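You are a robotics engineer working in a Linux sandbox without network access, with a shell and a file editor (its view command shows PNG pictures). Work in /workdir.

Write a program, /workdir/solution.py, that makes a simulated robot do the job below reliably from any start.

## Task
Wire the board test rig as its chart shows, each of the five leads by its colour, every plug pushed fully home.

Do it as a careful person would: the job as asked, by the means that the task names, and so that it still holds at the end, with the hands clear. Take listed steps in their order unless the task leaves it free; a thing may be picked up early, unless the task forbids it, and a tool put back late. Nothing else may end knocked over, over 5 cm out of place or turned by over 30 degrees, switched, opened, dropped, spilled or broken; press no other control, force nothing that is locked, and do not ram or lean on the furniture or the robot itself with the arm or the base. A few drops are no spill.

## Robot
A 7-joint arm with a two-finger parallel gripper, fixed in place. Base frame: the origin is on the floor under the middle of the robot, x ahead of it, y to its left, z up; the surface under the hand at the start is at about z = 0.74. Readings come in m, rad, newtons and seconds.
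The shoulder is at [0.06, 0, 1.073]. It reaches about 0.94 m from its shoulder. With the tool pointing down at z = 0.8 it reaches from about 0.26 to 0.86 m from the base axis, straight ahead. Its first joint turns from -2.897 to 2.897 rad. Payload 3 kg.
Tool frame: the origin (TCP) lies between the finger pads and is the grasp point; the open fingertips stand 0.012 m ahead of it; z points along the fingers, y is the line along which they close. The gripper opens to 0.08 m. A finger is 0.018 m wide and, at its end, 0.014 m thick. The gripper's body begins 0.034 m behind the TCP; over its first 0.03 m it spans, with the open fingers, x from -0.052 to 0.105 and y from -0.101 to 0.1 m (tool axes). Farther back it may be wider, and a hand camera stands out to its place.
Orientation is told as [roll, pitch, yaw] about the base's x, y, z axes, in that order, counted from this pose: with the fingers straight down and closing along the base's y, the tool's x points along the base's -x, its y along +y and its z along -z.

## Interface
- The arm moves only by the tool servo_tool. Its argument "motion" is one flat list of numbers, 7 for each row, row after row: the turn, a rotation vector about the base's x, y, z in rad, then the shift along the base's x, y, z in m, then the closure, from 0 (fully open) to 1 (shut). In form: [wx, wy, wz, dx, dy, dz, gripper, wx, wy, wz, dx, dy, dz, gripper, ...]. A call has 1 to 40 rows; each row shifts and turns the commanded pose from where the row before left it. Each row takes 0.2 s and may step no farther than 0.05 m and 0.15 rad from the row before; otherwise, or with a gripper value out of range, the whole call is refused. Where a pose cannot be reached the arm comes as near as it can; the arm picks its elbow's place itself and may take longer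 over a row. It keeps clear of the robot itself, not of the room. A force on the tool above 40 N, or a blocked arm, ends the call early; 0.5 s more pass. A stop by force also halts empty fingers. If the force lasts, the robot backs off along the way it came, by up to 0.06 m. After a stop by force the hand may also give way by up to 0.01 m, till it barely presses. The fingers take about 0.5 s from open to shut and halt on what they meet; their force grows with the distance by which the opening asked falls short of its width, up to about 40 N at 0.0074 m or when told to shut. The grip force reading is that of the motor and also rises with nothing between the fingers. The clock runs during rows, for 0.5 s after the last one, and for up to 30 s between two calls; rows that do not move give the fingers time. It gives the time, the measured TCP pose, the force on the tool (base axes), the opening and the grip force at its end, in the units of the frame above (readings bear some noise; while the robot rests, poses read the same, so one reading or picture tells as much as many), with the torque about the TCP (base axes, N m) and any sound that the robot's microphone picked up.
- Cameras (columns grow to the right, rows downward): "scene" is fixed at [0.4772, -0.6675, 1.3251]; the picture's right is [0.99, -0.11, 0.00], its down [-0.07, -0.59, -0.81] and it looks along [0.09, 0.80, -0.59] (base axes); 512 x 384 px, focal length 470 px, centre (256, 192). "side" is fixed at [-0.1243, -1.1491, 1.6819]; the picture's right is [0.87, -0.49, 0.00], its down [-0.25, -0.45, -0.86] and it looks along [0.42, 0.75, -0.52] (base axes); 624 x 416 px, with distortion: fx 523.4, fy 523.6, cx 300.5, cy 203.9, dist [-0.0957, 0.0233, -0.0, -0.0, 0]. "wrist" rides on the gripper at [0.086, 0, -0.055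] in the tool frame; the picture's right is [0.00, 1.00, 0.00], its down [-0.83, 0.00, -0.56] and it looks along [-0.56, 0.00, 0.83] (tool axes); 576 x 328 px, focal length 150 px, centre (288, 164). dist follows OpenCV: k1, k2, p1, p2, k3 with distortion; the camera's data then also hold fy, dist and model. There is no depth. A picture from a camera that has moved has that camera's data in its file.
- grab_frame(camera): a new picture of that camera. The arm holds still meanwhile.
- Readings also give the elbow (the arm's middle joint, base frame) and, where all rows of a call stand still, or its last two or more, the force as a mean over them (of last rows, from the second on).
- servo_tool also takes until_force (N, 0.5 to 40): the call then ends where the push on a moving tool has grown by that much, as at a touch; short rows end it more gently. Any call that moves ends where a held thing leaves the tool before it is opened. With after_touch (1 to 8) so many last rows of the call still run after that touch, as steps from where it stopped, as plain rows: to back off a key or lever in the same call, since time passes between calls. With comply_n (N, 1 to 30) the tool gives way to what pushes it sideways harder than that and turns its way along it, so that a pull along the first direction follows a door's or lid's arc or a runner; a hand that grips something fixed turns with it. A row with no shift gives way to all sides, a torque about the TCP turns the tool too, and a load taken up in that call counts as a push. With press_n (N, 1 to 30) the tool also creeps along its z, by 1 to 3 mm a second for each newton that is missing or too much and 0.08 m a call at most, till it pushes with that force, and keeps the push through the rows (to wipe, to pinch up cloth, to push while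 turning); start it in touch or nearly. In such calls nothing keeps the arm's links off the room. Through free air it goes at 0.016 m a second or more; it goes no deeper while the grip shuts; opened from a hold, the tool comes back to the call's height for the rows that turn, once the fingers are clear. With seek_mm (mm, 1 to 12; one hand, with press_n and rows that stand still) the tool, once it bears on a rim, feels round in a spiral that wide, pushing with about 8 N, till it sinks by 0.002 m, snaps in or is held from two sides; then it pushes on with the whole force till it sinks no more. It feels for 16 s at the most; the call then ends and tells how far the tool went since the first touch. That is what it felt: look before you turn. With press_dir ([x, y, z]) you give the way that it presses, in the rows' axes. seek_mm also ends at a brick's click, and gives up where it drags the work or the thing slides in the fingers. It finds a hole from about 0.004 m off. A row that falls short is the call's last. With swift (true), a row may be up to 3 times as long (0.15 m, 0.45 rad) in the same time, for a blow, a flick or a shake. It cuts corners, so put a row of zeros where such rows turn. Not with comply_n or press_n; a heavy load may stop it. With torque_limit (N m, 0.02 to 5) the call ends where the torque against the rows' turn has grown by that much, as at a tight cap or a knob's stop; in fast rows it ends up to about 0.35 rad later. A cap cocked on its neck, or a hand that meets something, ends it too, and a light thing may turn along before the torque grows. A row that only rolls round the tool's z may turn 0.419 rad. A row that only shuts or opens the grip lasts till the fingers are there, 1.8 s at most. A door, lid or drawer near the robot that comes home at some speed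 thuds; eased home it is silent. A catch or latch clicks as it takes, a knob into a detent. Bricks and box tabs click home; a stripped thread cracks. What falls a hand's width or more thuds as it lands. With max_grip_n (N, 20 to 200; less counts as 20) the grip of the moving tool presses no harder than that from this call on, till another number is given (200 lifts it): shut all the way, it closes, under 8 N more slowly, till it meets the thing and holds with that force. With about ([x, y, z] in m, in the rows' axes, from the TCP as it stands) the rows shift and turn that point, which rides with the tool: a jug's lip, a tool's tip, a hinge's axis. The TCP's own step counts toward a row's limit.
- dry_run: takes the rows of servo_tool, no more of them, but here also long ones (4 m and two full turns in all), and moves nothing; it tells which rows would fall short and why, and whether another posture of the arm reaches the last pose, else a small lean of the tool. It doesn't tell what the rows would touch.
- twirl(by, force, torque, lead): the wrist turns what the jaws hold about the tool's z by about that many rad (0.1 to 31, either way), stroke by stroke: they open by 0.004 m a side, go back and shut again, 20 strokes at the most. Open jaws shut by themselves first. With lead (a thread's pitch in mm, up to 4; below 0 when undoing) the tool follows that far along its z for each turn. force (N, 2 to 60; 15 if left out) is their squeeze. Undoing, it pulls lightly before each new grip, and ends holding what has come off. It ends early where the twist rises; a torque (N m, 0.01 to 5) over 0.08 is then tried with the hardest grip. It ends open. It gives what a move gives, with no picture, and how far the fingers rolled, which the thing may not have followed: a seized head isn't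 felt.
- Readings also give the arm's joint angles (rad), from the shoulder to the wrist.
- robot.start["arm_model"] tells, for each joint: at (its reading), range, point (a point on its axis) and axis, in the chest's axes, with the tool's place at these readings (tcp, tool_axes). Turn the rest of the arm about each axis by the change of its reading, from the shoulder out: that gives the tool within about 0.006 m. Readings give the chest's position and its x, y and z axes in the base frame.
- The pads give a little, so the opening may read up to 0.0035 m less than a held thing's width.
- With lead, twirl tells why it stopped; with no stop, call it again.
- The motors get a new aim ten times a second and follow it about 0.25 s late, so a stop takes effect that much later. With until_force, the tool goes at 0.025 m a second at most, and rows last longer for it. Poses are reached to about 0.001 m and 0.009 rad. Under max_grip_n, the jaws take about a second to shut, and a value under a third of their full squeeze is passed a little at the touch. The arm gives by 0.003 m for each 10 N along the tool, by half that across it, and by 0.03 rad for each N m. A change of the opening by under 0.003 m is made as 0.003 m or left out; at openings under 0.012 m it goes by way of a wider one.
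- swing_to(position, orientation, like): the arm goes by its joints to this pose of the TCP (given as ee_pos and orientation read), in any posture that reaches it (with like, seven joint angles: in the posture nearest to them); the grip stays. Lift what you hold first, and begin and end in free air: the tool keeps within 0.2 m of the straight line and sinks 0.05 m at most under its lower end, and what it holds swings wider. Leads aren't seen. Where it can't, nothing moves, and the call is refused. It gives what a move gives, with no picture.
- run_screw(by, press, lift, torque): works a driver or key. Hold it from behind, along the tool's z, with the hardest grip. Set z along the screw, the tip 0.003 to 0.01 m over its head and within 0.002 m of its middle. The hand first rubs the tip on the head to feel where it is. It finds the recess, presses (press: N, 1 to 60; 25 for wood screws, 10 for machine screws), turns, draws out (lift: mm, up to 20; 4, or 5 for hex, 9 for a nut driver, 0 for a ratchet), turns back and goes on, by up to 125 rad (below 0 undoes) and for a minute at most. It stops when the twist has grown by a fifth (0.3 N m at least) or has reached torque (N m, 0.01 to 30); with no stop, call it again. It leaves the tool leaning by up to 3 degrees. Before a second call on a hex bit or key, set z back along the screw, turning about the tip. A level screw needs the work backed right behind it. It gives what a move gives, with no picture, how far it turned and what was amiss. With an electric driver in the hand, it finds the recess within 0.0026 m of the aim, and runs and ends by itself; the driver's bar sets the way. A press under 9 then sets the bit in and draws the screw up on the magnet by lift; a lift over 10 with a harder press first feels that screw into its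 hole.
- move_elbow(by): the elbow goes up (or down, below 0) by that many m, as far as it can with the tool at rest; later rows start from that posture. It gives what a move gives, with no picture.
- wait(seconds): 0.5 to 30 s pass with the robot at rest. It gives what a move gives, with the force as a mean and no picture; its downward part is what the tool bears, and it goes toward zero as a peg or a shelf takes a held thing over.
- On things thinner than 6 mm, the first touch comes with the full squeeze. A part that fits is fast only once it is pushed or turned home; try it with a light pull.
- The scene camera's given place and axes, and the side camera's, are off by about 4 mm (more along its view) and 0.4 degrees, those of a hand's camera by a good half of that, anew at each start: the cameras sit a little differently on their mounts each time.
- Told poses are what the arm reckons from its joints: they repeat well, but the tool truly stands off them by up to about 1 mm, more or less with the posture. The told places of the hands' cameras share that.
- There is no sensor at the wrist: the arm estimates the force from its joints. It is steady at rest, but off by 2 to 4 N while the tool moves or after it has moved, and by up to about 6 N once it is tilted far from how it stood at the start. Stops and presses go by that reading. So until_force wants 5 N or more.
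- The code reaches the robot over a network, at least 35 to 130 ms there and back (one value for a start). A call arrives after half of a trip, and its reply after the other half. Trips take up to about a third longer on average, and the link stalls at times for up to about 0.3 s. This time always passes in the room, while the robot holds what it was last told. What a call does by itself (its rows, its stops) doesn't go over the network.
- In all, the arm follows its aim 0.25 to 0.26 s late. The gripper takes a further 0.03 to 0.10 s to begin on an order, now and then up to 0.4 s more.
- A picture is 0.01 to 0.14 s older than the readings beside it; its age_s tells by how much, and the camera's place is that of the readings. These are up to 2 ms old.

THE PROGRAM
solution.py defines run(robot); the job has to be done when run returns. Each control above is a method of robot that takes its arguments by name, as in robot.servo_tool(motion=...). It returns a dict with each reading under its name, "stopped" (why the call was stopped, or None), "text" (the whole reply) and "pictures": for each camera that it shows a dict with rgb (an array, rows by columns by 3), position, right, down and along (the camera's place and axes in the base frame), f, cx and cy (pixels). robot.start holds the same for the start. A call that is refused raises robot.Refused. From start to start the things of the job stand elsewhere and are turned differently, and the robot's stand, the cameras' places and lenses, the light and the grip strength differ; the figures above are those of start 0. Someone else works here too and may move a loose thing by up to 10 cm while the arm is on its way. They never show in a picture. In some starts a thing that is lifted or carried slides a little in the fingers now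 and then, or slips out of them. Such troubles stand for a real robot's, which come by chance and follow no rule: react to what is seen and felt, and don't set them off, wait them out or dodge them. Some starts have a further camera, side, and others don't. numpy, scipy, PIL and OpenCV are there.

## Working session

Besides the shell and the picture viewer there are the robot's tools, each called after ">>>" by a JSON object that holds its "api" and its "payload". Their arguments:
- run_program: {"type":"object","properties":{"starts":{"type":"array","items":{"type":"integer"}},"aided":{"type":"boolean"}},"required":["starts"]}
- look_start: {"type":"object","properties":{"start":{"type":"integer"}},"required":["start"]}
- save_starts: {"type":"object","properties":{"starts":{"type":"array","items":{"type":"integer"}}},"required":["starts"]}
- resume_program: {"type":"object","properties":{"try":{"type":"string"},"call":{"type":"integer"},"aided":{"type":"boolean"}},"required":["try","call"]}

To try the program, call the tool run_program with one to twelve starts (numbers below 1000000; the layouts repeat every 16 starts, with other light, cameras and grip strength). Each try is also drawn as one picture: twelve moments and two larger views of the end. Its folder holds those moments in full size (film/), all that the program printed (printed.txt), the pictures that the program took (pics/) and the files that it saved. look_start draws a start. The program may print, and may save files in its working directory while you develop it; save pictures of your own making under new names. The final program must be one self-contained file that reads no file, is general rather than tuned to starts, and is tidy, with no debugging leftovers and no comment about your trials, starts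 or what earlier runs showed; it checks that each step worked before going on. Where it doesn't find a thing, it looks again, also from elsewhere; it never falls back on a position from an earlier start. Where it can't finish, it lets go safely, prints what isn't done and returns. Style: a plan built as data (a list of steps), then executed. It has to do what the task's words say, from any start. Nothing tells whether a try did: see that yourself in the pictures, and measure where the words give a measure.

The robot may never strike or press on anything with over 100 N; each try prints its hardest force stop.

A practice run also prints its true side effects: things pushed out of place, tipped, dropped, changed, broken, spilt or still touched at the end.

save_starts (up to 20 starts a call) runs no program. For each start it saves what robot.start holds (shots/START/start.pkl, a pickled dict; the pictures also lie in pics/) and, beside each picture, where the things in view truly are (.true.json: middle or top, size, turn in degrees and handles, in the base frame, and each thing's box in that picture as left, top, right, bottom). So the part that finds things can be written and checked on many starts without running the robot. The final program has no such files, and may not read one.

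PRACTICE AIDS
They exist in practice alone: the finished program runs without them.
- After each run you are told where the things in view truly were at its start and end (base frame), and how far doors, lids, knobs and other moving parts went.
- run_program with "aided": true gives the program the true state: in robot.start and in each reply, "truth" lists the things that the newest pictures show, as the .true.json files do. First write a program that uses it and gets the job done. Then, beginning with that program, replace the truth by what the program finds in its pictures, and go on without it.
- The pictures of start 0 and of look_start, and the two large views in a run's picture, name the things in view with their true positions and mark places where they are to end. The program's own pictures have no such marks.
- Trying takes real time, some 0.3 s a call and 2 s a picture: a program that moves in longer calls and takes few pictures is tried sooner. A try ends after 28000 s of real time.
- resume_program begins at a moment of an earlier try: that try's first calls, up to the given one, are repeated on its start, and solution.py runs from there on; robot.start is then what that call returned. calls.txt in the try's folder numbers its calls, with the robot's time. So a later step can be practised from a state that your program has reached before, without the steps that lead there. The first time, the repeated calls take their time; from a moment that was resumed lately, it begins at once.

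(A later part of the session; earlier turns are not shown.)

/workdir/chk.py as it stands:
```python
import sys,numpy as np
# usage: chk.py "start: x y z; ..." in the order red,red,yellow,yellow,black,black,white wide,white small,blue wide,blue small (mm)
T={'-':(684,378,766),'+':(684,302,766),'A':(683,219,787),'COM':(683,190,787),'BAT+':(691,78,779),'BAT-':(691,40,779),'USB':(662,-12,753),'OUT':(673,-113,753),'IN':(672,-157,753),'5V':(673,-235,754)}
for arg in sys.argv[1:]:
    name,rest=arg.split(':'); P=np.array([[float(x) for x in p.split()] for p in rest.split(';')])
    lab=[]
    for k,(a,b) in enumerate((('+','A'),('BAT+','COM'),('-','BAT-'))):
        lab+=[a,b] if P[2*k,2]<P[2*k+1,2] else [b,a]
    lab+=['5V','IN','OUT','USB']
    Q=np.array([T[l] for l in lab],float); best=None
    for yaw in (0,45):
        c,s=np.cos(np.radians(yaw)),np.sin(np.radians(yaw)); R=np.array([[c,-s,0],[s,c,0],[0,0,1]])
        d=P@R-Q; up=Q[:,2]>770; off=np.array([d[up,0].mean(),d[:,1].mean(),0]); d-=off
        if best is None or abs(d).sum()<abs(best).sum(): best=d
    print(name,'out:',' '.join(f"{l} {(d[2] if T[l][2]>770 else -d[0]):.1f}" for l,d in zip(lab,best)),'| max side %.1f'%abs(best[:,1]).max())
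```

>>> {"api": "run_program", "payload": {"starts": [206,207,208,209,210,211]}}

```text
start 206: the program ran to its end; ended at 2073 s after 1754 calls; force stops 0; side effects: none; picture: runs/060_start206/film.png
truly, at the start (base frame, m): red test lead middle [0.239, 0.538, 0.743]; red banana plug middle [0.321, 0.481, 0.746], turned -112.0 degrees; red banana plug middle [0.337, 0.52, 0.746], turned -112.0 degrees; yellow test lead middle [0.499, 0.29, 0.743]; yellow banana plug middle [0.395, 0.279, 0.746], turned 85.0 degrees; yellow banana plug middle [0.399, 0.32, 0.746], turned 85.0 degrees; black test lead middle [0.382, 0.531, 0.742]; black banana plug middle [0.491, 0.422, 0.746], turned -110.0 degrees; black banana plug middle [0.506, 0.462, 0.746], turned -110.0 degrees; white usb lead middle [0.643, 0.198, 0.742]; white wide usb plug middle [0.548, 0.216, 0.744], turned 68.0 degrees; white small usb plug middle [0.559, 0.239, 0.744], turned 78.0 degrees; blue usb lead middle [0.732, 0.232, 0.742]; blue wide usb plug middle [0.651, 0.293, 0.744], turned 41.0 degrees; blue small usb plug middle [0.683, 0.321, 0.744], turned 41.0 degrees
truly, at the end (base frame, m): red test lead middle [0.378, 0.585, 0.804]; red banana plug middle [0.376, 0.662, 0.766], turned -45.0 degrees; red banana plug middle [0.434, 0.602, 0.787], turned 144.0 degrees; yellow test lead middle [0.528, 0.577, 0.843]; yellow banana plug middle [0.455, 0.582, 0.787], turned -89.0 degrees; yellow banana plug middle [0.539, 0.508, 0.779], turned 134.0 degrees; black test lead middle [0.429, 0.592, 0.812]; black banana plug middle [0.567, 0.482, 0.779], turned -135.0 degrees; black banana plug middle [0.322, 0.715, 0.766], turned -45.0 degrees; white usb lead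 middle [0.659, 0.239, 0.747]; white wide usb plug middle [0.748, 0.274, 0.754], turned -45.0 degrees; white small usb plug middle [0.692, 0.329, 0.753], turned -45.0 degrees; blue usb lead middle [0.565, 0.325, 0.747]; blue wide usb plug middle [0.662, 0.36, 0.753], turned -45.0 degrees; blue small usb plug middle [0.583, 0.424, 0.753], turned -45.0 degrees
Trouble in step ('connect_last', 'black'): the plug stuck on its way in
Trouble in step ('connect_last', 'black'): the plug did not go in
All ten plugs are home.

start 207: the program ran to its end; ended at 2060 s after 1722 calls; force stops 0; side effects: none; picture: runs/060_start207/film.png
truly, at the start (base frame, m): red test lead middle [0.47, 0.152, 0.743]; red banana plug middle [0.436, 0.058, 0.746], turned 173.0 degrees; red banana plug middle [0.478, 0.053, 0.746], turned 173.0 degrees; yellow test lead middle [0.594, -0.206, 0.743]; yellow banana plug middle [0.567, -0.124, 0.746], turned 31.0 degrees; yellow banana plug middle [0.603, -0.102, 0.746], turned 31.0 degrees; black test lead middle [0.617, 0.163, 0.742]; black banana plug middle [0.578, 0.022, 0.746], turned 161.0 degrees; black banana plug middle [0.618, 0.008, 0.746], turned 161.0 degrees; white usb lead middle [0.486, -0.322, 0.742]; white wide usb plug middle [0.493, -0.226, 0.744], turned -17.0 degrees; white small usb plug middle [0.533, -0.238, 0.744], turned -17.0 degrees; blue usb lead middle [0.611, -0.313, 0.742]; blue wide usb plug middle [0.636, -0.215, 0.744], turned -26.0 degrees; blue small usb plug middle [0.673, -0.233, 0.744], turned -26.0 degrees
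truly, at the end (base frame, m): red test lead middle [0.63, 0.096, 0.778]; red banana plug middle [0.683, 0.069, 0.788], turned 92.0 degrees; red banana plug middle [0.684, 0.152, 0.766], turned -90.0 degrees; yellow test lead middle [0.677, -0.038, 0.796]; yellow banana plug middle [0.691, -0.072, 0.779], turned 89.0 degrees; yellow banana plug middle [0.683, 0.04, 0.787], turned 71.0 degrees; black test lead middle [0.646, 0.055, 0.781]; black banana plug middle [0.684, 0.228, 0.766], turned -90.0 degrees; black banana plug middle [0.691, -0.11, 0.779], turned 90.0 degrees; white usb lead middle [0.591, -0.359, 0.747]; white wide usb plug middle [0.673, -0.385, 0.754], turned -90.0 degrees; white small usb plug middle [0.672, -0.307, 0.753], turned -90.0 degrees; blue usb lead middle [0.579, -0.215, 0.747]; blue wide usb plug middle [0.673, -0.263, 0.753], turned -90.0 degrees; blue small usb plug middle [0.662, -0.162, 0.753], turned -90.0 degrees
Trouble in step ('connect', 'red', 0, 1): the plug did not go in
All ten plugs are home.

start 208: the program ran to its end; ended at 1437 s after 1264 calls; force stops 0; side effects: none; picture: runs/060_start208/film.png
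truly, at the start (base frame, m): red test lead middle [0.512, 0.359, 0.743]; red banana plug middle [0.489, 0.262, 0.746], turned 179.0 degrees; red banana plug middle [0.531, 0.261, 0.746], turned 179.0 degrees; yellow test lead middle [0.467, 0.023, 0.743]; yellow banana plug middle [0.458, 0.128, 0.746], turned -7.0 degrees; yellow banana plug middle [0.5, 0.123, 0.746], turned -7.0 degrees; black test lead middle [0.59, 0.277, 0.742]; black banana plug middle [0.601, 0.125, 0.746], turned -168.0 degrees; black banana plug middle [0.642, 0.134, 0.746], turned -168.0 degrees; white usb lead middle [0.461, -0.226, 0.742]; white wide usb plug middle [0.474, -0.13, 0.744], turned -20.0 degrees; white small usb plug middle [0.513, -0.144, 0.744], turned -20.0 degrees; blue usb lead middle [0.569, -0.185, 0.742]; blue wide usb plug middle [0.583, -0.085, 0.744], turned -20.0 degrees; blue small usb plug middle [0.622, -0.1, 0.744], turned -20.0 degrees
truly, at the end (base frame, m): red test lead middle [0.622, 0.253, 0.795]; red banana plug middle [0.683, 0.219, 0.787], turned 90.0 degrees; red banana plug middle [0.684, 0.302, 0.766], turned -90.0 degrees; yellow test lead middle [0.731, 0.136, 0.844]; yellow banana plug middle [0.683, 0.19, 0.787], turned -135.0 degrees; yellow banana plug middle [0.691, 0.078, 0.779], turned 89.0 degrees; black test lead middle [0.64, 0.202, 0.777]; black banana plug middle [0.684, 0.378, 0.766], turned 90.0 degrees; black banana plug middle [0.691, 0.04, 0.779], turned -90.0 degrees; white usb lead middle [0.589, -0.207, 0.747]; white wide usb plug middle [0.673, -0.235, 0.754], turned -90.0 degrees; white small usb plug middle [0.672, -0.157, 0.753], turned -90.0 degrees; blue usb lead middle [0.579, -0.066, 0.747]; blue wide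 usb plug middle [0.673, -0.113, 0.753], turned -90.0 degrees; blue small usb plug middle [0.662, -0.012, 0.753], turned -90.0 degrees
All ten plugs are home.

start 209: the program ran to its end; ended at 1323 s after 1142 calls; force stops 0; side effects: none; picture: runs/060_start209/film.png
truly, at the start (base frame, m): red test lead middle [0.329, 0.381, 0.743]; red banana plug middle [0.338, 0.281, 0.746], turned -162.0 degrees; red banana plug middle [0.378, 0.294, 0.746], turned -162.0 degrees; yellow test lead middle [0.503, 0.206, 0.743]; yellow banana plug middle [0.461, 0.302, 0.746], turned 12.0 degrees; yellow banana plug middle [0.502, 0.311, 0.746], turned 12.0 degrees; black test lead middle [0.377, 0.493, 0.742]; black banana plug middle [0.503, 0.408, 0.746], turned -116.0 degrees; black banana plug middle [0.521, 0.446, 0.746], turned -116.0 degrees; white usb lead middle [0.676, 0.055, 0.742]; white wide usb plug middle [0.631, 0.141, 0.744], turned 15.0 degrees; white small usb plug middle [0.672, 0.152, 0.744], turned 15.0 degrees; blue usb lead middle [0.747, 0.151, 0.742]; blue wide usb plug middle [0.675, 0.222, 0.744], turned 34.0 degrees; blue small usb plug middle [0.71, 0.245, 0.744], turned 33.0 degrees
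truly, at the end (base frame, m): red test lead middle [0.442, 0.512, 0.789]; red banana plug middle [0.505, 0.532, 0.787], turned 136.0 degrees; red banana plug middle [0.447, 0.591, 0.766], turned -45.0 degrees; yellow test lead middle [0.599, 0.508, 0.842]; yellow banana plug middle [0.526, 0.511, 0.787], turned -89.0 degrees; yellow banana plug middle [0.61, 0.438, 0.779], turned 135.0 degrees; black test lead middle [0.485, 0.489, 0.773]; black banana plug middle [0.637, 0.411, 0.779], turned 135.0 degrees; black banana plug middle [0.393, 0.645, 0.766], turned -45.0 degrees; white usb lead middle [0.742, 0.163, 0.746]; white wide usb plug middle [0.819, 0.203, 0.753], turned -45.0 degrees; white small usb plug middle [0.763, 0.258, 0.753], turned -45.0 degrees; blue usb lead middle [0.634, 0.256, 0.746]; blue wide usb plug middle [0.732, 0.289, 0.752], turned -45.0 degrees; blue small usb plug middle [0.654, 0.354, 0.753], turned -45.0 degrees
Trouble in step ('connect', 'red', 0, 1): the arm fell short of its goal
All ten plugs are home.

start 210: the program ran to its end; ended at 1873 s after 1601 calls; force stops 0; side effects: none; picture: runs/060_start210/film.png
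truly, at the start (base frame, m): red test lead middle [0.308, 0.487, 0.743]; red banana plug middle [0.339, 0.392, 0.746], turned -150.0 degrees; red banana plug middle [0.375, 0.413, 0.746], turned -150.0 degrees; yellow test lead middle [0.505, 0.451, 0.743]; yellow banana plug middle [0.428, 0.523, 0.746], turned 35.0 degrees; yellow banana plug middle [0.463, 0.548, 0.746], turned 35.0 degrees; black test lead middle [0.453, 0.531, 0.744]; black banana plug middle [0.509, 0.387, 0.746], turned -136.0 degrees; black banana plug middle [0.54, 0.416, 0.746], turned -137.0 degrees; white usb lead middle [0.737, 0.201, 0.742]; white wide usb plug middle [0.64, 0.207, 0.744], turned 74.0 degrees; white small usb plug middle [0.652, 0.248, 0.744], turned 74.0 degrees; blue usb lead middle [0.713, 0.344, 0.742]; blue wide usb plug middle [0.617, 0.357, 0.744], turned 80.0 degrees; blue small usb plug middle [0.624, 0.398, 0.744], turned 80.0 degrees
truly, at the end (base frame, m): red test lead middle [0.45, 0.582, 0.778]; red banana plug middle [0.505, 0.602, 0.787], turned 135.0 degrees; red banana plug middle [0.447, 0.662, 0.766], turned -45.0 degrees; yellow test lead middle [0.599, 0.575, 0.844]; yellow banana plug middle [0.61, 0.508, 0.779], turned -134.0 degrees; yellow banana plug middle [0.525, 0.582, 0.787], turned -1.0 degrees; black test lead middle [0.484, 0.602, 0.8]; black banana plug middle [0.393, 0.715, 0.766], turned -44.0 degrees; black banana plug middle [0.637, 0.482, 0.779], turned 134.0 degrees; white usb lead middle [0.742, 0.234, 0.747]; white wide usb plug middle [0.819, 0.274, 0.754], turned -45.0 degrees; white small usb plug middle [0.763, 0.329, 0.753], turned -45.0 degrees; blue usb lead middle [0.642, 0.324, 0.746]; blue wide usb plug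 middle [0.732, 0.36, 0.753], turned -45.0 degrees; blue small usb plug middle [0.654, 0.424, 0.753], turned -45.0 degrees
All ten plugs are home.

start 211: the program ran to its end; ended at 1566 s after 1275 calls; force stops 1, the hardest at 40 N; side effects: none; picture: runs/060_start211/film.png
truly, at the start (base frame, m): red test lead middle [0.453, 0.173, 0.743]; red banana plug middle [0.419, 0.078, 0.746], turned 173.0 degrees; red banana plug middle [0.461, 0.073, 0.746], turned 173.0 degrees; yellow test lead middle [0.474, -0.093, 0.743]; yellow banana plug middle [0.402, -0.016, 0.746], turned 31.0 degrees; yellow banana plug middle [0.438, 0.006, 0.746], turned 31.0 degrees; black test lead middle [0.576, 0.05, 0.742]; black banana plug middle [0.582, -0.102, 0.746], turned -170.0 degrees; black banana plug middle [0.624, -0.095, 0.746], turned -170.0 degrees; white usb lead middle [0.498, -0.309, 0.742]; white wide usb plug middle [0.485, -0.213, 0.744], turned -5.0 degrees; white small usb plug middle [0.527, -0.217, 0.744], turned -5.0 degrees; blue usb lead middle [0.599, -0.329, 0.742]; blue wide usb plug middle [0.589, -0.228, 0.744], turned -6.0 degrees; blue small usb plug middle [0.63, -0.233, 0.744], turned -6.0 degrees
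truly, at the end (base frame, m): red test lead middle [0.642, 0.133, 0.775]; red banana plug middle [0.683, 0.119, 0.787], turned 95.0 degrees; red banana plug middle [0.684, 0.202, 0.766], turned -89.0 degrees; yellow test lead middle [0.734, 0.036, 0.837]; yellow banana plug middle [0.683, 0.09, 0.787], turned -136.0 degrees; yellow banana plug middle [0.691, -0.022, 0.779], turned 91.0 degrees; black test lead middle [0.643, 0.127, 0.778]; black banana plug middle [0.691, -0.06, 0.779], turned 92.0 degrees; black banana plug middle [0.684, 0.278, 0.766], turned -90.0 degrees; white usb lead middle [0.585, -0.296, 0.747]; white wide usb plug middle [0.673, -0.335, 0.754], turned -90.0 degrees; white small usb plug middle [0.672, -0.257, 0.753], turned -90.0 degrees; blue usb lead middle [0.586, -0.179, 0.747]; blue wide usb plug middle [0.673, -0.213, 0.753], turned -90.0 degrees; blue small usb plug middle [0.662, -0.112, 0.753], turned -90.0 degrees
Trouble in step ('connect', 'white', 0, 1): the fingers closed on nothing
All ten plugs are home.
```

```bash
cd /workdir && python3 chk.py "206:376 662 766;434 602 787;455 582 787;539 508 779;567 482 779;322 715 766;748 274 754;692 329 753;662 360 753;583 424 753" "207:683 69 788;684 152 766;691 -72 779;683 40 787;684 228 766;691 -110 779;673 -385 754;672 -307 753;673 -263 753;662 -162 753" "208:683 219 787;684 302 766;683 190 787;691 78 779;684 378 766;691 40 779;673 -235 754;672 -157 753;673 -113 753;662 -12 753" "209:505 532 787;447 591 766;526 511 787;610 438 779;637 411 779;393 645 766;819 203 753;763 258 753;732 289 752;654 354 753" "210:505 602 787;447 662 766;610 508 779;525 582 787;393 715 766;637 482 779;819 274 754;763 329 753;732 360 753;654 424 753" "211:683 119 787;684 202 766;683 90 787;691 -22 779;691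 -60 779;684 278 766;673 -335 754;672 -257 753;673 -213 753;662 -112 753"
```

```text
206 out: + 0.0 A 0.0 COM 0.0 BAT+ 0.0 BAT- 0.0 - 0.7 5V 0.3 IN 0.0 OUT 0.3 USB -0.1 | max side 0.4
207 out: A 1.0 + -0.0 BAT+ 0.0 COM 0.0 - -0.0 BAT- 0.0 5V -0.0 IN -0.0 OUT -0.0 USB -0.0 | max side 0.0
208 out: A 0.0 + -0.0 COM 0.0 BAT+ 0.0 - -0.0 BAT- 0.0 5V -0.0 IN -0.0 OUT -0.0 USB -0.0 | max side 0.0
209 out: A 0.0 + 0.2 COM 0.0 BAT+ 0.0 BAT- 0.0 - 0.2 5V 0.5 IN 0.2 OUT 1.2 USB -0.6 | max side 0.5
210 out: A 0.0 + -0.3 BAT+ 0.0 COM 0.0 - 0.4 BAT- 0.0 5V -0.0 IN -0.3 OUT 0.7 USB -0.4 | max side 0.5
211 out: A 0.0 + -0.0 COM 0.0 BAT+ 0.0 BAT- 0.0 - -0.0 5V -0.0 IN -0.0 OUT -0.0 USB -0.0 | max side 0.0
```

View /workdir/runs/060_start207/film.png

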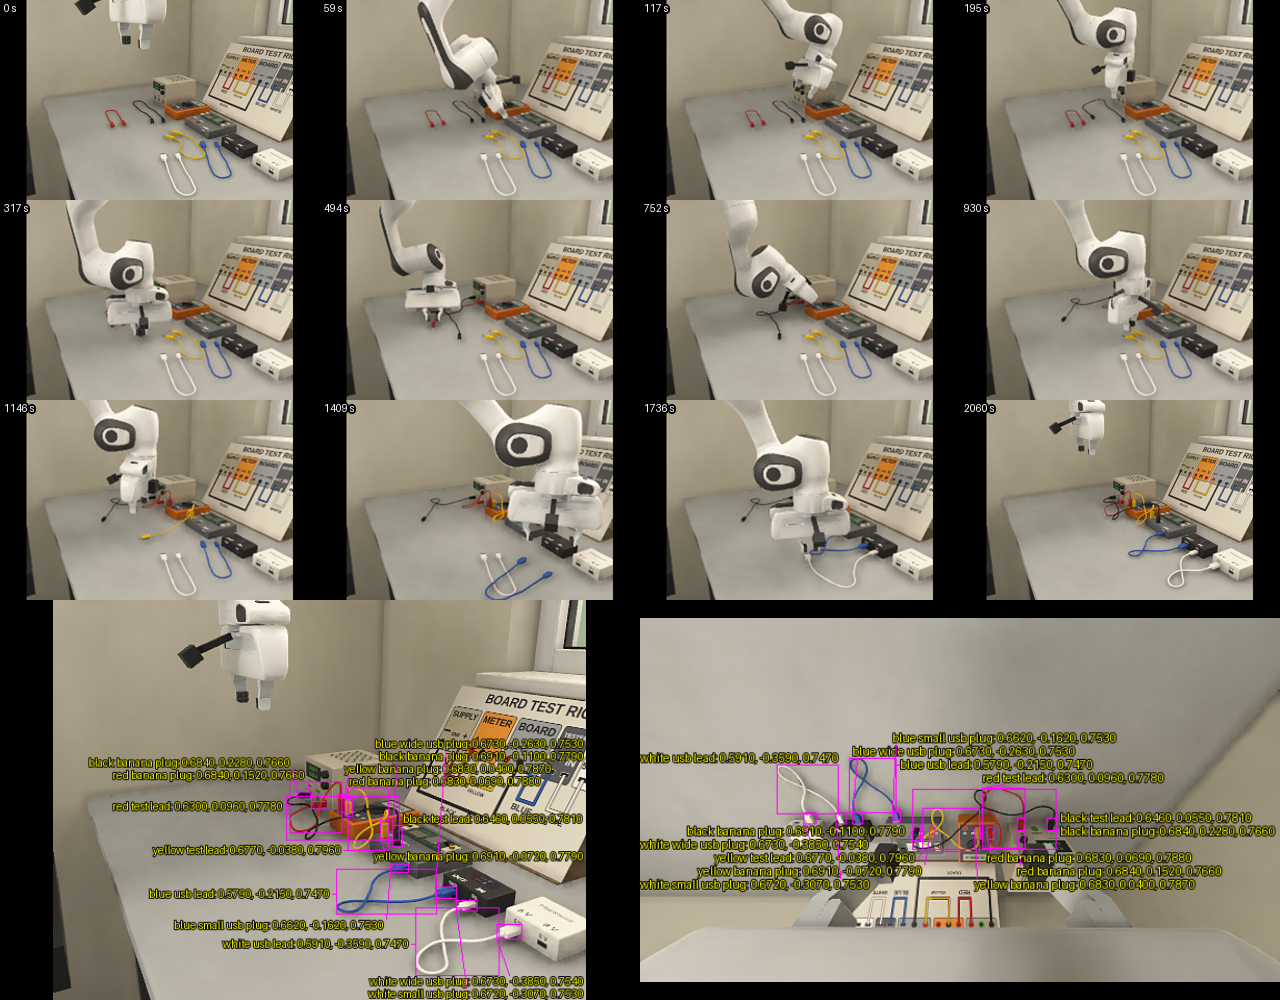

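>>> {"api": "run_program", "payload": {"starts": [212,213,214,215,216,217]}}

```text
start 212: the program ran to its end; ended at 1341 s after 1110 calls; force stops 0; side effects: none; picture: runs/061_start212/film.png
truly, at the start (base frame, m): red test lead middle [0.222, 0.414, 0.743]; red banana plug middle [0.311, 0.369, 0.746], turned -104.0 degrees; red banana plug middle [0.322, 0.41, 0.746], turned -104.0 degrees; yellow test lead middle [0.504, 0.329, 0.743]; yellow banana plug middle [0.442, 0.376, 0.746], turned 29.0 degrees; yellow banana plug middle [0.479, 0.397, 0.746], turned 29.0 degrees; black test lead middle [0.289, 0.549, 0.742]; black banana plug middle [0.39, 0.435, 0.746], turned -130.0 degrees; black banana plug middle [0.417, 0.467, 0.746], turned -130.0 degrees; white usb lead middle [0.691, 0.204, 0.742]; white wide usb plug middle [0.596, 0.221, 0.744], turned 67.0 degrees; white small usb plug middle [0.612, 0.26, 0.744], turned 67.0 degrees; blue usb lead middle [0.611, 0.227, 0.744]; blue wide usb plug middle [0.542, 0.299, 0.744], turned 31.0 degrees; blue small usb plug middle [0.579, 0.32, 0.744], turned 31.0 degrees
truly, at the end (base frame, m): red test lead middle [0.379, 0.584, 0.777]; red banana plug middle [0.434, 0.603, 0.787], turned 135.0 degrees; red banana plug middle [0.376, 0.662, 0.766], turned -45.0 degrees; yellow test lead middle [0.479, 0.571, 0.829]; yellow banana plug middle [0.455, 0.582, 0.787], turned 178.0 degrees; yellow banana plug middle [0.539, 0.509, 0.779], turned 136.0 degrees; black test lead middle [0.42, 0.565, 0.778]; black banana plug middle [0.323, 0.716, 0.766], turned -45.0 degrees; black banana plug middle [0.566, 0.482, 0.779], turned 135.0 degrees; white usb lead middle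 [0.672, 0.234, 0.747]; white wide usb plug middle [0.748, 0.274, 0.754], turned -45.0 degrees; white small usb plug middle [0.693, 0.329, 0.753], turned -45.0 degrees; blue usb lead middle [0.578, 0.326, 0.747]; blue wide usb plug middle [0.662, 0.36, 0.753], turned -45.0 degrees; blue small usb plug middle [0.583, 0.425, 0.753], turned -45.0 degrees
All ten plugs are home.

start 213: the program ran to its end; ended at 1482 s after 1224 calls; force stops 0; side effects: none; picture: runs/061_start213/film.png
truly, at the start (base frame, m): red test lead middle [0.297, 0.467, 0.743]; red banana plug middle [0.347, 0.381, 0.746], turned -138.0 degrees; red banana plug middle [0.378, 0.409, 0.746], turned -138.0 degrees; yellow test lead middle [0.479, 0.269, 0.743]; yellow banana plug middle [0.387, 0.32, 0.746], turned 50.0 degrees; yellow banana plug middle [0.414, 0.352, 0.746], turned 50.0 degrees; black test lead middle [0.358, 0.536, 0.742]; black banana plug middle [0.497, 0.475, 0.746], turned -106.0 degrees; black banana plug middle [0.509, 0.516, 0.746], turned -106.0 degrees; white usb lead middle [0.67, 0.134, 0.742]; white wide usb plug middle [0.604, 0.205, 0.744], turned 30.0 degrees; white small usb plug middle [0.64, 0.226, 0.744], turned 30.0 degrees; blue usb lead middle [0.649, 0.374, 0.742]; blue wide usb plug middle [0.565, 0.431, 0.744], turned 44.0 degrees; blue small usb plug middle [0.596, 0.46, 0.744], turned 44.0 degrees
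truly, at the end (base frame, m): red test lead middle [0.414, 0.62, 0.777]; red banana plug middle [0.469, 0.638, 0.787], turned 135.0 degrees; red banana plug middle [0.411, 0.697, 0.766], turned -45.0 degrees; yellow test lead middle [0.563, 0.612, 0.845]; yellow banana plug middle [0.49, 0.617, 0.787], turned -90.0 degrees; yellow banana plug middle [0.575, 0.544, 0.779], turned 136.0 degrees; black test lead middle [0.456, 0.598, 0.781]; black banana plug middle [0.358, 0.751, 0.766], turned -45.0 degrees; black banana plug middle [0.602, 0.517, 0.779], turned 136.0 degrees; white usb lead middle [0.707, 0.269, 0.747]; white wide usb plug middle [0.783, 0.309, 0.754], turned -45.0 degrees; white small usb plug middle [0.728, 0.364, 0.753], turned -45.0 degrees; blue usb lead middle [0.6, 0.361, 0.747]; blue wide usb plug middle [0.697, 0.395, 0.753], turned -45.0 degrees; blue small usb plug middle [0.618, 0.46, 0.753], turned -45.0 degrees
Trouble in step ('connect', 'blue', 0, 1): the fingers did not get down beside the plug
Trouble in step ('inspect', 'hub'): the arm fell short of its goal
All ten plugs are home.

start 214: the program ran to its end; ended at 1555 s after 1330 calls; force stops 0; side effects: none; picture: runs/061_start214/film.png
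truly, at the start (base frame, m): red test lead middle [0.288, 0.566, 0.743]; red banana plug middle [0.32, 0.472, 0.746], turned -150.0 degrees; red banana plug middle [0.356, 0.493, 0.746], turned -150.0 degrees; yellow test lead middle [0.448, 0.185, 0.743]; yellow banana plug middle [0.382, 0.266, 0.746], turned 28.0 degrees; yellow banana plug middle [0.419, 0.286, 0.746], turned 27.0 degrees; black test lead middle [0.391, 0.584, 0.742]; black banana plug middle [0.459, 0.449, 0.746], turned -145.0 degrees; black banana plug middle [0.494, 0.473, 0.746], turned -145.0 degrees; white usb lead middle [0.664, 0.171, 0.744]; white wide usb plug middle [0.57, 0.195, 0.744], turned 64.0 degrees; white small usb plug middle [0.59, 0.232, 0.744], turned 63.0 degrees; blue usb lead middle [0.681, 0.235, 0.743]; blue wide usb plug middle [0.619, 0.317, 0.744], turned 27.0 degrees; blue small usb plug middle [0.656, 0.331, 0.744], turned 24.0 degrees
truly, at the end (base frame, m): red test lead middle [0.41, 0.547, 0.78]; red banana plug middle [0.469, 0.567, 0.787], turned 136.0 degrees; red banana plug middle [0.412, 0.626, 0.766], turned -45.0 degrees; yellow test lead middle [0.564, 0.542, 0.842]; yellow banana plug middle [0.49, 0.547, 0.787], turned -90.0 degrees; yellow banana plug middle [0.575, 0.473, 0.779], turned 136.0 degrees; black test lead middle [0.452, 0.517, 0.776]; black banana plug middle [0.602, 0.446, 0.779], turned 136.0 degrees; black banana plug middle [0.358, 0.68, 0.766], turned -45.0 degrees; white usb lead middle [0.717, 0.196, 0.747]; white wide usb plug middle [0.783, 0.238, 0.754], turned -45.0 degrees; white small usb plug middle [0.728, 0.293, 0.753], turned -44.0 degrees; blue usb lead middle [0.62, 0.287, 0.746]; blue wide usb plug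 middle [0.697, 0.325, 0.753], turned -45.0 degrees; blue small usb plug middle [0.618, 0.389, 0.753], turned -45.0 degrees
Trouble in step ('set_aside', 'black', (-220, 90, 0)): the fingers closed on nothing
All ten plugs are home.

start 215: the program ran to its end; ended at 2870 s after 2349 calls; force stops 2, the hardest at 45 N; side effects: none; picture: runs/061_start215/film.png
truly, at the start (base frame, m): red test lead middle [0.388, 0.145, 0.743]; red banana plug middle [0.417, 0.049, 0.746], turned -151.0 degrees; red banana plug middle [0.454, 0.069, 0.746], turned -151.0 degrees; yellow test lead middle [0.52, -0.029, 0.743]; yellow banana plug middle [0.519, 0.076, 0.746], turned -11.0 degrees; yellow banana plug middle [0.56, 0.068, 0.746], turned -11.0 degrees; black test lead middle [0.597, 0.131, 0.742]; black banana plug middle [0.576, -0.02, 0.746], turned -180.0 degrees; black banana plug middle [0.618, -0.02, 0.746], turned -180.0 degrees; white usb lead middle [0.492, -0.29, 0.742]; white wide usb plug middle [0.514, -0.196, 0.744], turned -26.0 degrees; white small usb plug middle [0.552, -0.214, 0.744], turned -26.0 degrees; blue usb lead middle [0.597, -0.271, 0.742]; blue wide usb plug middle [0.603, -0.169, 0.744], turned -15.0 degrees; blue small usb plug middle [0.643, -0.181, 0.744], turned -15.0 degrees
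truly, at the end (base frame, m): red test lead middle [0.63, 0.192, 0.775]; red banana plug middle [0.683, 0.169, 0.787], turned 90.0 degrees; red banana plug middle [0.684, 0.252, 0.766], turned -90.0 degrees; yellow test lead middle [0.687, 0.109, 0.795]; yellow banana plug middle [0.691, 0.028, 0.779], turned 0.0 degrees; yellow banana plug middle [0.683, 0.14, 0.787], turned -46.0 degrees; black test lead middle [0.62, 0.147, 0.778]; black banana plug middle [0.684, 0.328, 0.766], turned -90.0 degrees; black banana plug middle [0.691, -0.01, 0.779], turned 1.0 degrees; white usb lead middle [0.589, -0.256, 0.747]; white wide usb plug middle [0.673, -0.285, 0.754], turned -90.0 degrees; white small usb plug middle [0.672, -0.207, 0.753], turned -90.0 degrees; blue usb lead middle [0.58, -0.119, 0.746]; blue wide usb plug middle [0.673, -0.163, 0.753], turned -90.0 degrees; blue small usb plug middle [0.662, -0.062, 0.752], turned -90.0 degrees
Trouble in step ('connect', 'yellow', 1, 0): the plug stuck on its way in
Trouble in step ('inspect', 'supply'): stopped in row 9: the force on the tool passed its limit at 44 N (the readings are from after the stop); the commanded pose is now the measured one
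Trouble in step ('inspect', 'board'): the plug is not in its socket
Trouble in step ('connect', 'yellow', 1, 0): the lead snagged
Trouble in step ('inspect', 'board'): the plug is not in its socket
Trouble in step ('inspect', 'board'): the plug is not in its socket
Trouble in step ('connect', 'blue', 0, 1): the lead snagged
All ten plugs are home.

start 216: the program ran to its end; ended at 1641 s after 1310 calls; force stops 0; side effects: none; picture: runs/061_start216/film.png
truly, at the start (base frame, m): red test lead middle [0.577, 0.175, 0.743]; red banana plug middle [0.529, 0.088, 0.746], turned 163.0 degrees; red banana plug middle [0.569, 0.076, 0.746], turned 163.0 degrees; yellow test lead middle [0.474, -0.109, 0.743]; yellow banana plug middle [0.439, -0.01, 0.746], turned 8.0 degrees; yellow banana plug middle [0.481, -0.004, 0.746], turned 8.0 degrees; black test lead middle [0.623, 0.066, 0.742]; black banana plug middle [0.592, -0.083, 0.746], turned 176.0 degrees; black banana plug middle [0.634, -0.086, 0.746], turned 176.0 degrees; white usb lead middle [0.532, -0.429, 0.742]; white wide usb plug middle [0.523, -0.332, 0.744], turned -7.0 degrees; white small usb plug middle [0.565, -0.338, 0.744], turned -7.0 degrees; blue usb lead middle [0.606, -0.408, 0.742]; blue wide usb plug middle [0.614, -0.307, 0.744], turned -17.0 degrees; blue small usb plug middle [0.655, -0.319, 0.744], turned -17.0 degrees
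truly, at the end (base frame, m): red test lead middle [0.649, 0.087, 0.786]; red banana plug middle [0.684, 0.152, 0.766], turned -90.0 degrees; red banana plug middle [0.683, 0.069, 0.787], turned 91.0 degrees; yellow test lead middle [0.734, -0.014, 0.838]; yellow banana plug middle [0.683, 0.04, 0.787], turned -134.0 degrees; yellow banana plug middle [0.691, -0.072, 0.779], turned 90.0 degrees; black test lead middle [0.649, 0.079, 0.781]; black banana plug middle [0.691, -0.11, 0.779], turned 90.0 degrees; black banana plug middle [0.684, 0.228, 0.766], turned -90.0 degrees; white usb lead middle [0.59, -0.359, 0.747]; white wide usb plug middle [0.673, -0.385, 0.754], turned -90.0 degrees; white small usb plug middle [0.672, -0.307, 0.753], turned -90.0 degrees; blue usb lead middle [0.58, -0.22, 0.747]; blue wide usb plug middle [0.673, -0.263, 0.753], turned -90.0 degrees; blue small usb plug middle [0.662, -0.162, 0.753], turned -90.0 degrees
Trouble in step ('connect', 'blue', 0, 1): the fingers did not get down beside the plug
Trouble in step ('connect', 'white', 0, 1): the fingers did not get down beside the plug
All ten plugs are home.

start 217: the program ran to its end; ended at 1527 s after 1262 calls; force stops 1, the hardest at 40 N; side effects: none; picture: runs/061_start217/film.png
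truly, at the start (base frame, m): red test lead middle [0.56, 0.336, 0.744]; red banana plug middle [0.523, 0.244, 0.746], turned 162.0 degrees; red banana plug middle [0.491, 0.281, 0.746], turned 117.0 degrees; yellow test lead middle [0.482, -0.093, 0.743]; yellow banana plug middle [0.482, 0.012, 0.746], turned -11.0 degrees; yellow banana plug middle [0.523, 0.004, 0.746], turned -11.0 degrees; black test lead middle [0.605, 0.245, 0.743]; black banana plug middle [0.581, 0.096, 0.746], turned 174.0 degrees; black banana plug middle [0.623, 0.093, 0.746], turned 179.0 degrees; white usb lead middle [0.51, -0.247, 0.742]; white wide usb plug middle [0.509, -0.15, 0.744], turned -12.0 degrees; white small usb plug middle [0.55, -0.159, 0.744], turned -12.0 degrees; blue usb lead middle [0.655, -0.328, 0.742]; blue wide usb plug middle [0.608, -0.239, 0.744], turned 19.0 degrees; blue small usb plug middle [0.648, -0.226, 0.744], turned 19.0 degrees
truly, at the end (base frame, m): red test lead middle [0.621, 0.203, 0.784]; red banana plug middle [0.684, 0.252, 0.766], turned -90.0 degrees; red banana plug middle [0.683, 0.169, 0.787], turned 95.0 degrees; yellow test lead middle [0.732, 0.085, 0.841]; yellow banana plug middle [0.683, 0.14, 0.787], turned -135.0 degrees; yellow banana plug middle [0.691, 0.028, 0.779], turned 90.0 degrees; black test lead middle [0.636, 0.154, 0.774]; black banana plug middle [0.691, -0.01, 0.779], turned 91.0 degrees; black banana plug middle [0.684, 0.328, 0.766], turned -90.0 degrees; white usb lead middle [0.585, -0.247, 0.747]; white wide usb plug middle [0.673, -0.285, 0.754], turned -90.0 degrees; white small usb plug middle [0.672, -0.207, 0.753], turned -90.0 degrees; blue usb lead middle [0.585, -0.127, 0.747]; blue wide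 usb plug middle [0.673, -0.163, 0.753], turned -90.0 degrees; blue small usb plug middle [0.662, -0.062, 0.753], turned -90.0 degrees
All ten plugs are home.
```

```bash
cd /workdir && python3 chk.py "212:434 603 787;376 662 766;455 582 787;539 509 779;323 716 766;566 482 779;748 274 754;693 329 753;662 360 753;583 425 753" "213:469 638 787;411 697 766;490 617 787;575 544 779;358 751 766;602 517 779;783 309 754;728 364 753;697 395 753;618 460 753" "214:469 567 787;412 626 766;490 547 787;575 473 779;602 446 779;358 680 766;783 238 754;728 293 753;697 325 753;618 389 753" "215:683 169 787;684 252 766;691 28 779;683 140 787;684 328 766;691 -10 779;673 -285 754;672 -207 753;673 -163 753;662 -62 752" "216:684 152 766;683 69 787;683 40 787;691 -72 779;691 -110 779;684 228 766;673 -385 754;672 -307 753;673 -263 753;662 -162 753" "217:684 252 766;683 169 787;683 140 787;691 28 779;691 -10 779;684 328 766;673 -285 754;672 -207 753;673 -163 753;662 -62 753"; md5sum solution.py solution_060.py; ls runs/061_start215 runs/060_start207; grep -n -i "stop\|thud" runs/06[01]_start*/calls.txt | head -30
```

```text
212 out: A 0.0 + 0.2 COM 0.0 BAT+ 0.0 - -0.5 BAT- 0.0 5V 0.5 IN -0.5 OUT 0.5 USB -0.6 | max side 0.7
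213 out: A 0.0 + 0.5 COM 0.0 BAT+ 0.0 - -0.2 BAT- 0.0 5V 0.8 IN -0.2 OUT 0.8 USB -0.3 | max side 0.5
214 out: A 0.0 + 0.0 COM 0.0 BAT+ 0.0 BAT- 0.0 - 0.0 5V 1.0 IN 0.0 OUT 0.3 USB -0.1 | max side 0.5
215 out: A 0.0 + -0.0 BAT+ 0.0 COM 0.0 - -0.0 BAT- 0.0 5V -0.0 IN -0.0 OUT -0.0 USB -0.0 | max side 0.0
216 out: + -0.0 A 0.0 COM 0.0 BAT+ 0.0 BAT- 0.0 - -0.0 5V -0.0 IN -0.0 OUT -0.0 USB -0.0 | max side 0.0
217 out: + -0.0 A 0.0 COM 0.0 BAT+ 0.0 BAT- 0.0 - -0.0 5V -0.0 IN -0.0 OUT -0.0 USB -0.0 | max side 0.0
e39d86e8d2da4d0eb40ece40ed249f9e  solution.py
e39d86e8d2da4d0eb40ece40ed249f9e  solution_060.py
runs/060_start207:
calls.txt
film
film.png
pics
printed.txt
solution.py

runs/061_start215:
calls.txt
film
film.png
pics
printed.txt
solution.py
```

View /workdir/runs/061_start215/film.png

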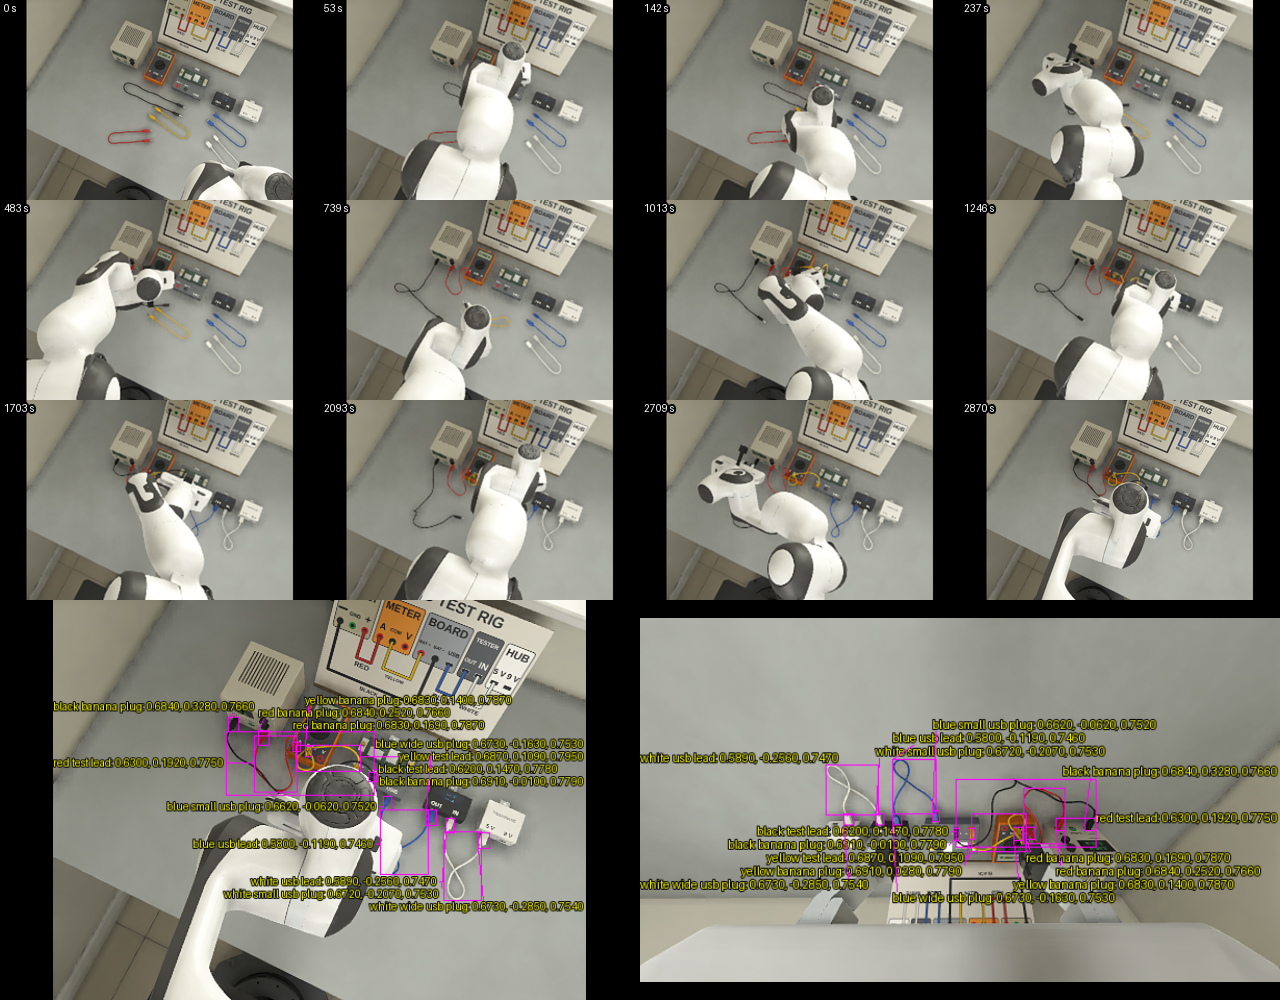

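```bash
cd /workdir && cat tl.py pv.py; head -5 runs/061_start215/calls.txt; ls runs/061_start215/film; ls runs/061_start215/pics | head -5; ls runs/061_start215/pics | wc -l; python3 pv.py 061_start215 list | tail -130 | head -90
```

```text
# tl.py RUN a b : timeline of calls
import glob,json,sys
run=sys.argv[1]; a,b=int(sys.argv[2]),int(sys.argv[3])
L=[l.split() for l in open(f'runs/{run}/calls.txt') if l[0].isdigit()]
ks=sorted(int(f.split('/')[-1].split('_')[0]) for f in glob.glob(f'runs/{run}/pics/*_wrist.png'))[1:]
m={int(l[0]):k for l,k in zip([l for l in L if l[3]=='grab_frame'],ks)}
t0=0;seg=[];first=0
for l in L:
    n,t=int(l[0]),float(l[1]); d=t-t0; t0=t
    if l[3]=='grab_frame':
        if len(seg)>7 and a<=n and first<=b: print(f'after {first} (p{m.get(first)}):',' '.join(seg),f'-> {n}')
        seg=[];first=n
    else: seg.append({'d':'d'}.get(l[3][0]) or ('SWING' if l[3]=='swing_to' else f'{d:.1f}'))
# pv.py RUN list [a b] | pv.py RUN cols n...   (pictures of a try of the final build)
import sys,glob,json,cv2,numpy as np,math
run=sys.argv[1]
T={int(l.split()[0]):float(l.split()[1]) for l in open(f'runs/{run}/calls.txt') if l[0].isdigit()}
ks=sorted(int(f.split('/')[-1].split('_')[0]) for f in glob.glob(f'runs/{run}/pics/*_wrist.png'))
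if sys.argv[2]=='list':
    a,b=(int(sys.argv[3]),int(sys.argv[4])) if len(sys.argv)>3 else (0,10**9)
    last=None
    for k in ks:
        if a<=k<=b:
            j=json.load(open(f'runs/{run}/pics/{k:03d}_wrist.json'))
            p=j['position']; r=j['right']
            if last is not None and k-last>12: print()
            print(f"{k}({T.get(k,0):.0f}s z{p[2]:.2f} y{math.degrees(math.atan2(r[1],r[0]))-90:.0f})",end=' '); last=k
else:
    cols=int(sys.argv[2]); ims=[]
    for k in sys.argv[3:]:
        im=cv2.imread(f'runs/{run}/pics/{int(k):03d}_wrist.png')[:290].copy(); cv2.putText(im,k,(3,18),0,0.6,(0,255,0),2); ims.append(im)
    while len(ims)%cols: ims.append(ims[0]*0)
    cv2.imwrite('v/m.png',np.vstack([np.hstack(ims[i:i+cols]) for i in range(0,len(ims),cols)]))
1 4.0 s servo_tool
2 4.8 s servo_tool
3 4.9 s grab_frame
4 5.9 s dry_run
5 7.5 s servo_tool
00_0s.png
01_53s.png
02_142s.png
03_237s.png
04_483s.png
05_739s.png
06_1013s.png
07_1246s.png
08_1703s.png
09_2093s.png
10_2709s.png
11_2870s.png
000_scene.json
000_scene.png
000_side.json
000_side.png
000_wrist.json
572
0(0s z1.06 y0) 3(5s z1.15 y20) 8(9s z1.03 y0) 13(18s z1.03 y0) 18(23s z0.85 y-22) 22(28s z0.85 y22) 27(32s z0.89 y-22) 32(39s z0.89 y22) 37(49s z0.93 y-210) 42(54s z0.85 y-0) 46(60s z0.88 y-22) 51(68s z0.88 y22) 56(72s z0.90 y-210) 61(78s z0.85 y-0) 65(82s z0.84 y-22) 70(87s z0.84 y22) 74(91s z0.84 y-22) 79(96s z0.84 y22) 83(100s z0.84 y-22) 88(104s z0.84 y22) 93(114s z1.00 y0) 97(119s z1.00 y0) 102(124s z1.00 y0) 106(131s z1.00 y0) 111(135s z0.92 y-45) 116(142s z0.94 y-0) 120(150s z0.92 y45) 126(161s z0.85 y90) 
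148(188s z1.00 y-0) 152(191s z1.00 y-0) 156(197s z1.00 y-0) 161(204s z1.00 y-0) 166(208s z0.92 y-45) 170(227s z0.94 y-1) 174(231s z0.92 y45) 181(237s z0.90 y-229) 
226(292s z1.00 y-0) 230(295s z1.00 y-0) 234(299s z1.00 y-0) 238(305s z1.00 y-0) 243(314s z0.92 y-45) 247(318s z0.94 y-0) 251(320s z0.92 y45) 256(327s z1.00 y-0) 260(331s z1.00 y-0) 264(336s z1.00 y-0) 268(351s z1.00 y-0) 273(355s z0.92 y-45) 277(358s z0.94 y-0) 281(362s z0.92 y45) 288(369s z0.90 y-241) 
335(432s z1.00 y-0) 339(437s z1.00 y-0) 343(452s z1.00 y-0) 347(456s z1.00 y-0) 352(460s z0.92 y-45) 356(464s z0.94 y-0) 360(468s z0.92 y45) 366(474s z0.90 y66) 
410(526s z0.88 y-30) 415(532s z0.87 y30) 419(535s z1.00 y-0) 423(550s z1.00 y-0) 427(554s z1.00 y-0) 431(560s z1.00 y-0) 435(564s z0.92 y-45) 440(570s z0.94 y-0) 444(579s z0.92 y45) 449(584s z0.85 y-244) 
472(611s z1.00 y-0) 476(615s z1.00 y-0) 481(620s z1.00 y-0) 485(622s z1.00 y-0) 489(631s z0.92 y-45) 493(635s z0.94 y-0) 497(640s z0.92 y45) 502(653s z1.00 y-0) 506(656s z1.00 y-0) 510(659s z1.00 y-0) 514(663s z1.00 y-0) 518(666s z0.92 y-45) 522(671s z0.94 y-0) 526(674s z0.92 y45) 533(681s z0.90 y-102) 
603(777s z1.00 y-0) 607(780s z1.00 y-0) 611(795s z1.00 y-0) 615(798s z1.00 y-0) 620(802s z0.92 y-45) 624(806s z0.95 y0) 628(809s z0.92 y45) 632(814s z0.92 y-45) 636(818s z0.94 y-0) 640(821s z0.92 y45) 646(831s z0.90 y-85) 
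698(896s z1.00 y0) 702(900s z1.00 y-0) 706(904s z1.00 y0) 710(912s z1.00 y-0) 714(916s z0.94 y-45) 718(921s z1.03 y-0) 722(927s z0.94 y45) 
746(960s z1.00 y-0) 750(964s z1.00 y-0) 754(968s z1.00 y-0) 758(976s z1.00 y-0) 763(981s z0.92 y-45) 767(985s z0.94 y-0) 771(986s z0.92 y45) 776(994s z0.85 y-247) 
796(1024s z1.00 y-0) 801(1028s z1.00 y-0) 805(1031s z1.00 y-0) 809(1034s z1.00 y-0) 813(1037s z0.92 y-45) 817(1041s z0.94 y-0) 821(1044s z0.92 y45) 827(1049s z0.90 y-44) 
1001(1214s z1.00 y0) 1005(1218s z1.00 y0) 1009(1221s z1.00 y0) 1013(1226s z1.00 y0) 1017(1236s z0.92 y-45) 1021(1239s z0.94 y-0) 1025(1242s z0.92 y45) 1030(1247s z1.00 y-0) 1034(1251s z1.00 y-0) 1038(1255s z1.00 y-0) 1042(1260s z1.00 y-0) 1046(1263s z0.92 y-45) 1050(1267s z0.97 y-0) 1054(1273s z0.92 y45) 1060(1281s z0.85 y74) 
1099(1323s z1.00 y0) 1103(1327s z1.00 y0) 1107(1332s z1.00 y0) 1111(1336s z1.00 y0) 1115(1340s z0.92 y-45) 1119(1344s z0.97 y0) 1123(1347s z0.92 y45) 1129(1361s z0.85 y28) 
1170(1405s z1.00 y0) 1174(1409s z1.00 y0) 1178(1414s z1.00 y0) 1182(1418s z1.00 y0) 1186(1422s z0.92 y-45) 1190(1426s z0.94 y0) 1194(1434s z0.92 y45) 1200(1444s z0.85 y64) 
1241(1491s z1.00 y0) 1245(1495s z1.00 y0) 1249(1500s z1.00 y0) 1253(1504s z1.00 y0) 1257(1509s z0.92 y-45) 1261(1514s z0.94 y-0) 1265(1519s z0.92 y45) 1271(1529s z0.85 y82) 
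1313(1582s z0.91 y-30) 1317(1589s z0.91 y30) 1321(1595s z0.91 y-30) 1325(1601s z0.91 y30) 1329(1606s z0.91 y-30) 1333(1618s z0.91 y30) 1338(1623s z0.86 y-30) 1342(1627s z0.86 y30) 1346(1638s z0.86 y0) 
1364(1658s z0.87 y-31) 1368(1662s z0.87 y30) 
1386(1682s z0.95 y-30) 1390(1706s z0.95 y30) 
1411(1724s z1.00 y-0) 1415(1728s z1.00 y-0) 1419(1732s z1.00 y-0) 1423(1735s z1.00 y-0) 1427(1740s z0.92 y-45) 1431(1745s z0.95 y-0) 1435(1750s z0.92 y45) 1441(1760s z0.90 y80) 
1494(1829s z0.91 y-30) 1498(1833s z0.91 y30) 1502(1841s z0.91 y-30) 1506(1845s z0.91 y30) 1510(1849s z0.91 y-30) 1514(1853s z0.91 y30) 1518(1862s z0.87 y-30) 1522(1870s z0.87 y30) 1526(1873s z0.87 y-0) 
1543(1894s z0.91 y-30) 1547(1902s z0.91 y30) 1551(1907s z0.86 y-30) 1555(1912s z0.86 y30) 1559(1915s z0.87 y-30) 1563(1924s z0.87 y30) 
1598(1976s z1.00 y0) 1602(1980s z1.00 y0) 1607(1992s z1.00 y0) 1611(1996s z1.00 y0) 1615(2000s z0.94 y-45) 1619(2002s z1.06 y0) 1623(2006s z0.94 y45) 1628(2010s z0.89 y-108) 
1659(2048s z1.00 y-0) 1663(2054s z1.00 y-0) 1667(2057s z1.00 y0) 1671(2062s z1.00 y0) 1676(2069s z0.93 y-45) 1680(2074s z0.95 y-0) 1684(2079s z0.93 y45) 1690(2088s z0.89 y32) 
1743(2157s z0.91 y-30) 1747(2161s z0.91 y30) 1751(2174s z0.91 y-30) 1755(2179s z0.91 y30) 1759(2184s z0.91 y-30) 1764(2188s z0.91 y30) 
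1797(2232s z0.86 y-30) 1801(2235s z0.86 y30) 1805(2239s z0.86 y0) 
1821(2261s z0.86 y-30) 1825(2267s z0.86 y30) 1829(2271s z1.00 y0) 1833(2275s z1.00 y0) 1837(2278s z1.00 y0) 1841(2288s z1.00 y0) 1846(2293s z0.92 y-45) 1850(2297s z0.95 y0) 1854(2307s z0.92 y45) 1858(2312s z0.87 y-30) 1862(2316s z0.87 y30) 
1896(2353s z1.00 y0) 1900(2357s z1.00 y0) 1904(2360s z1.00 y0) 1908(2366s z1.00 y0) 1912(2371s z0.92 y-45) 1916(2376s z0.95 y0) 1920(2379s z0.92 y45) 1927(2386s z1.00 y-0) 1931(2393s z1.00 y-0) 1935(2398s z1.00 y0) 1940(2403s z1.00 y0) 1944(2407s z0.93 y-45) 1948(2410s z1.02 y-0) 1952(2414s z0.93 y45) 1958(2421s z0.84 y6) 
1985(2444s z1.00 y-0) 1989(2447s z1.00 y-0) 1993(2451s z1.00 y-0) 1997(2454s z1.00 y-0) 2001(2457s z0.93 y-45) 2005(2461s z1.01 y-0) 2009(2464s z0.93 y45) 2015(2469s z0.84 y19) 
2186(2652s z0.91 y-30) 2190(2659s z0.91 y30) 2194(2662s z0.91 y-30) 2199(2668s z0.91 y30) 
2230(2710s z0.91 y-30) 2234(2719s z0.91 y30) 
2252(2743s z0.86 y-30) 2256(2747s z0.86 y30) 
2275(2778s z0.87 y-30) 2279(2782s z0.87 y30) 2283(2785s z0.95 y-30) 2287(2789s z0.95 y30) 
2306(2810s z1.00 y0) 2310(2815s z1.00 y0) 2314(2820s z1.00 y0) 2318(2825s z1.00 y0) 2322(2830s z0.92 y-45) 2326(2836s z0.95 y0) 2330(2840s z0.92 y45) 2336(2849s z0.89 y-256) 
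2375(0s z0.91 y-30) 2379(0s z0.91 y30) 2383(0s z0.91 y-30) 2387(0s z0.91 y30) 2391(0s z0.91 y-30) 2395(0s z0.91 y30) 2399(0s z0.86 y-30) 2403(0s z0.86 y30) 2407(0s z0.87 y-30) 2411(0s z0.87 y30) 2416(0s z0.95 y-30) 2420(0s z0.95 y30) 
```

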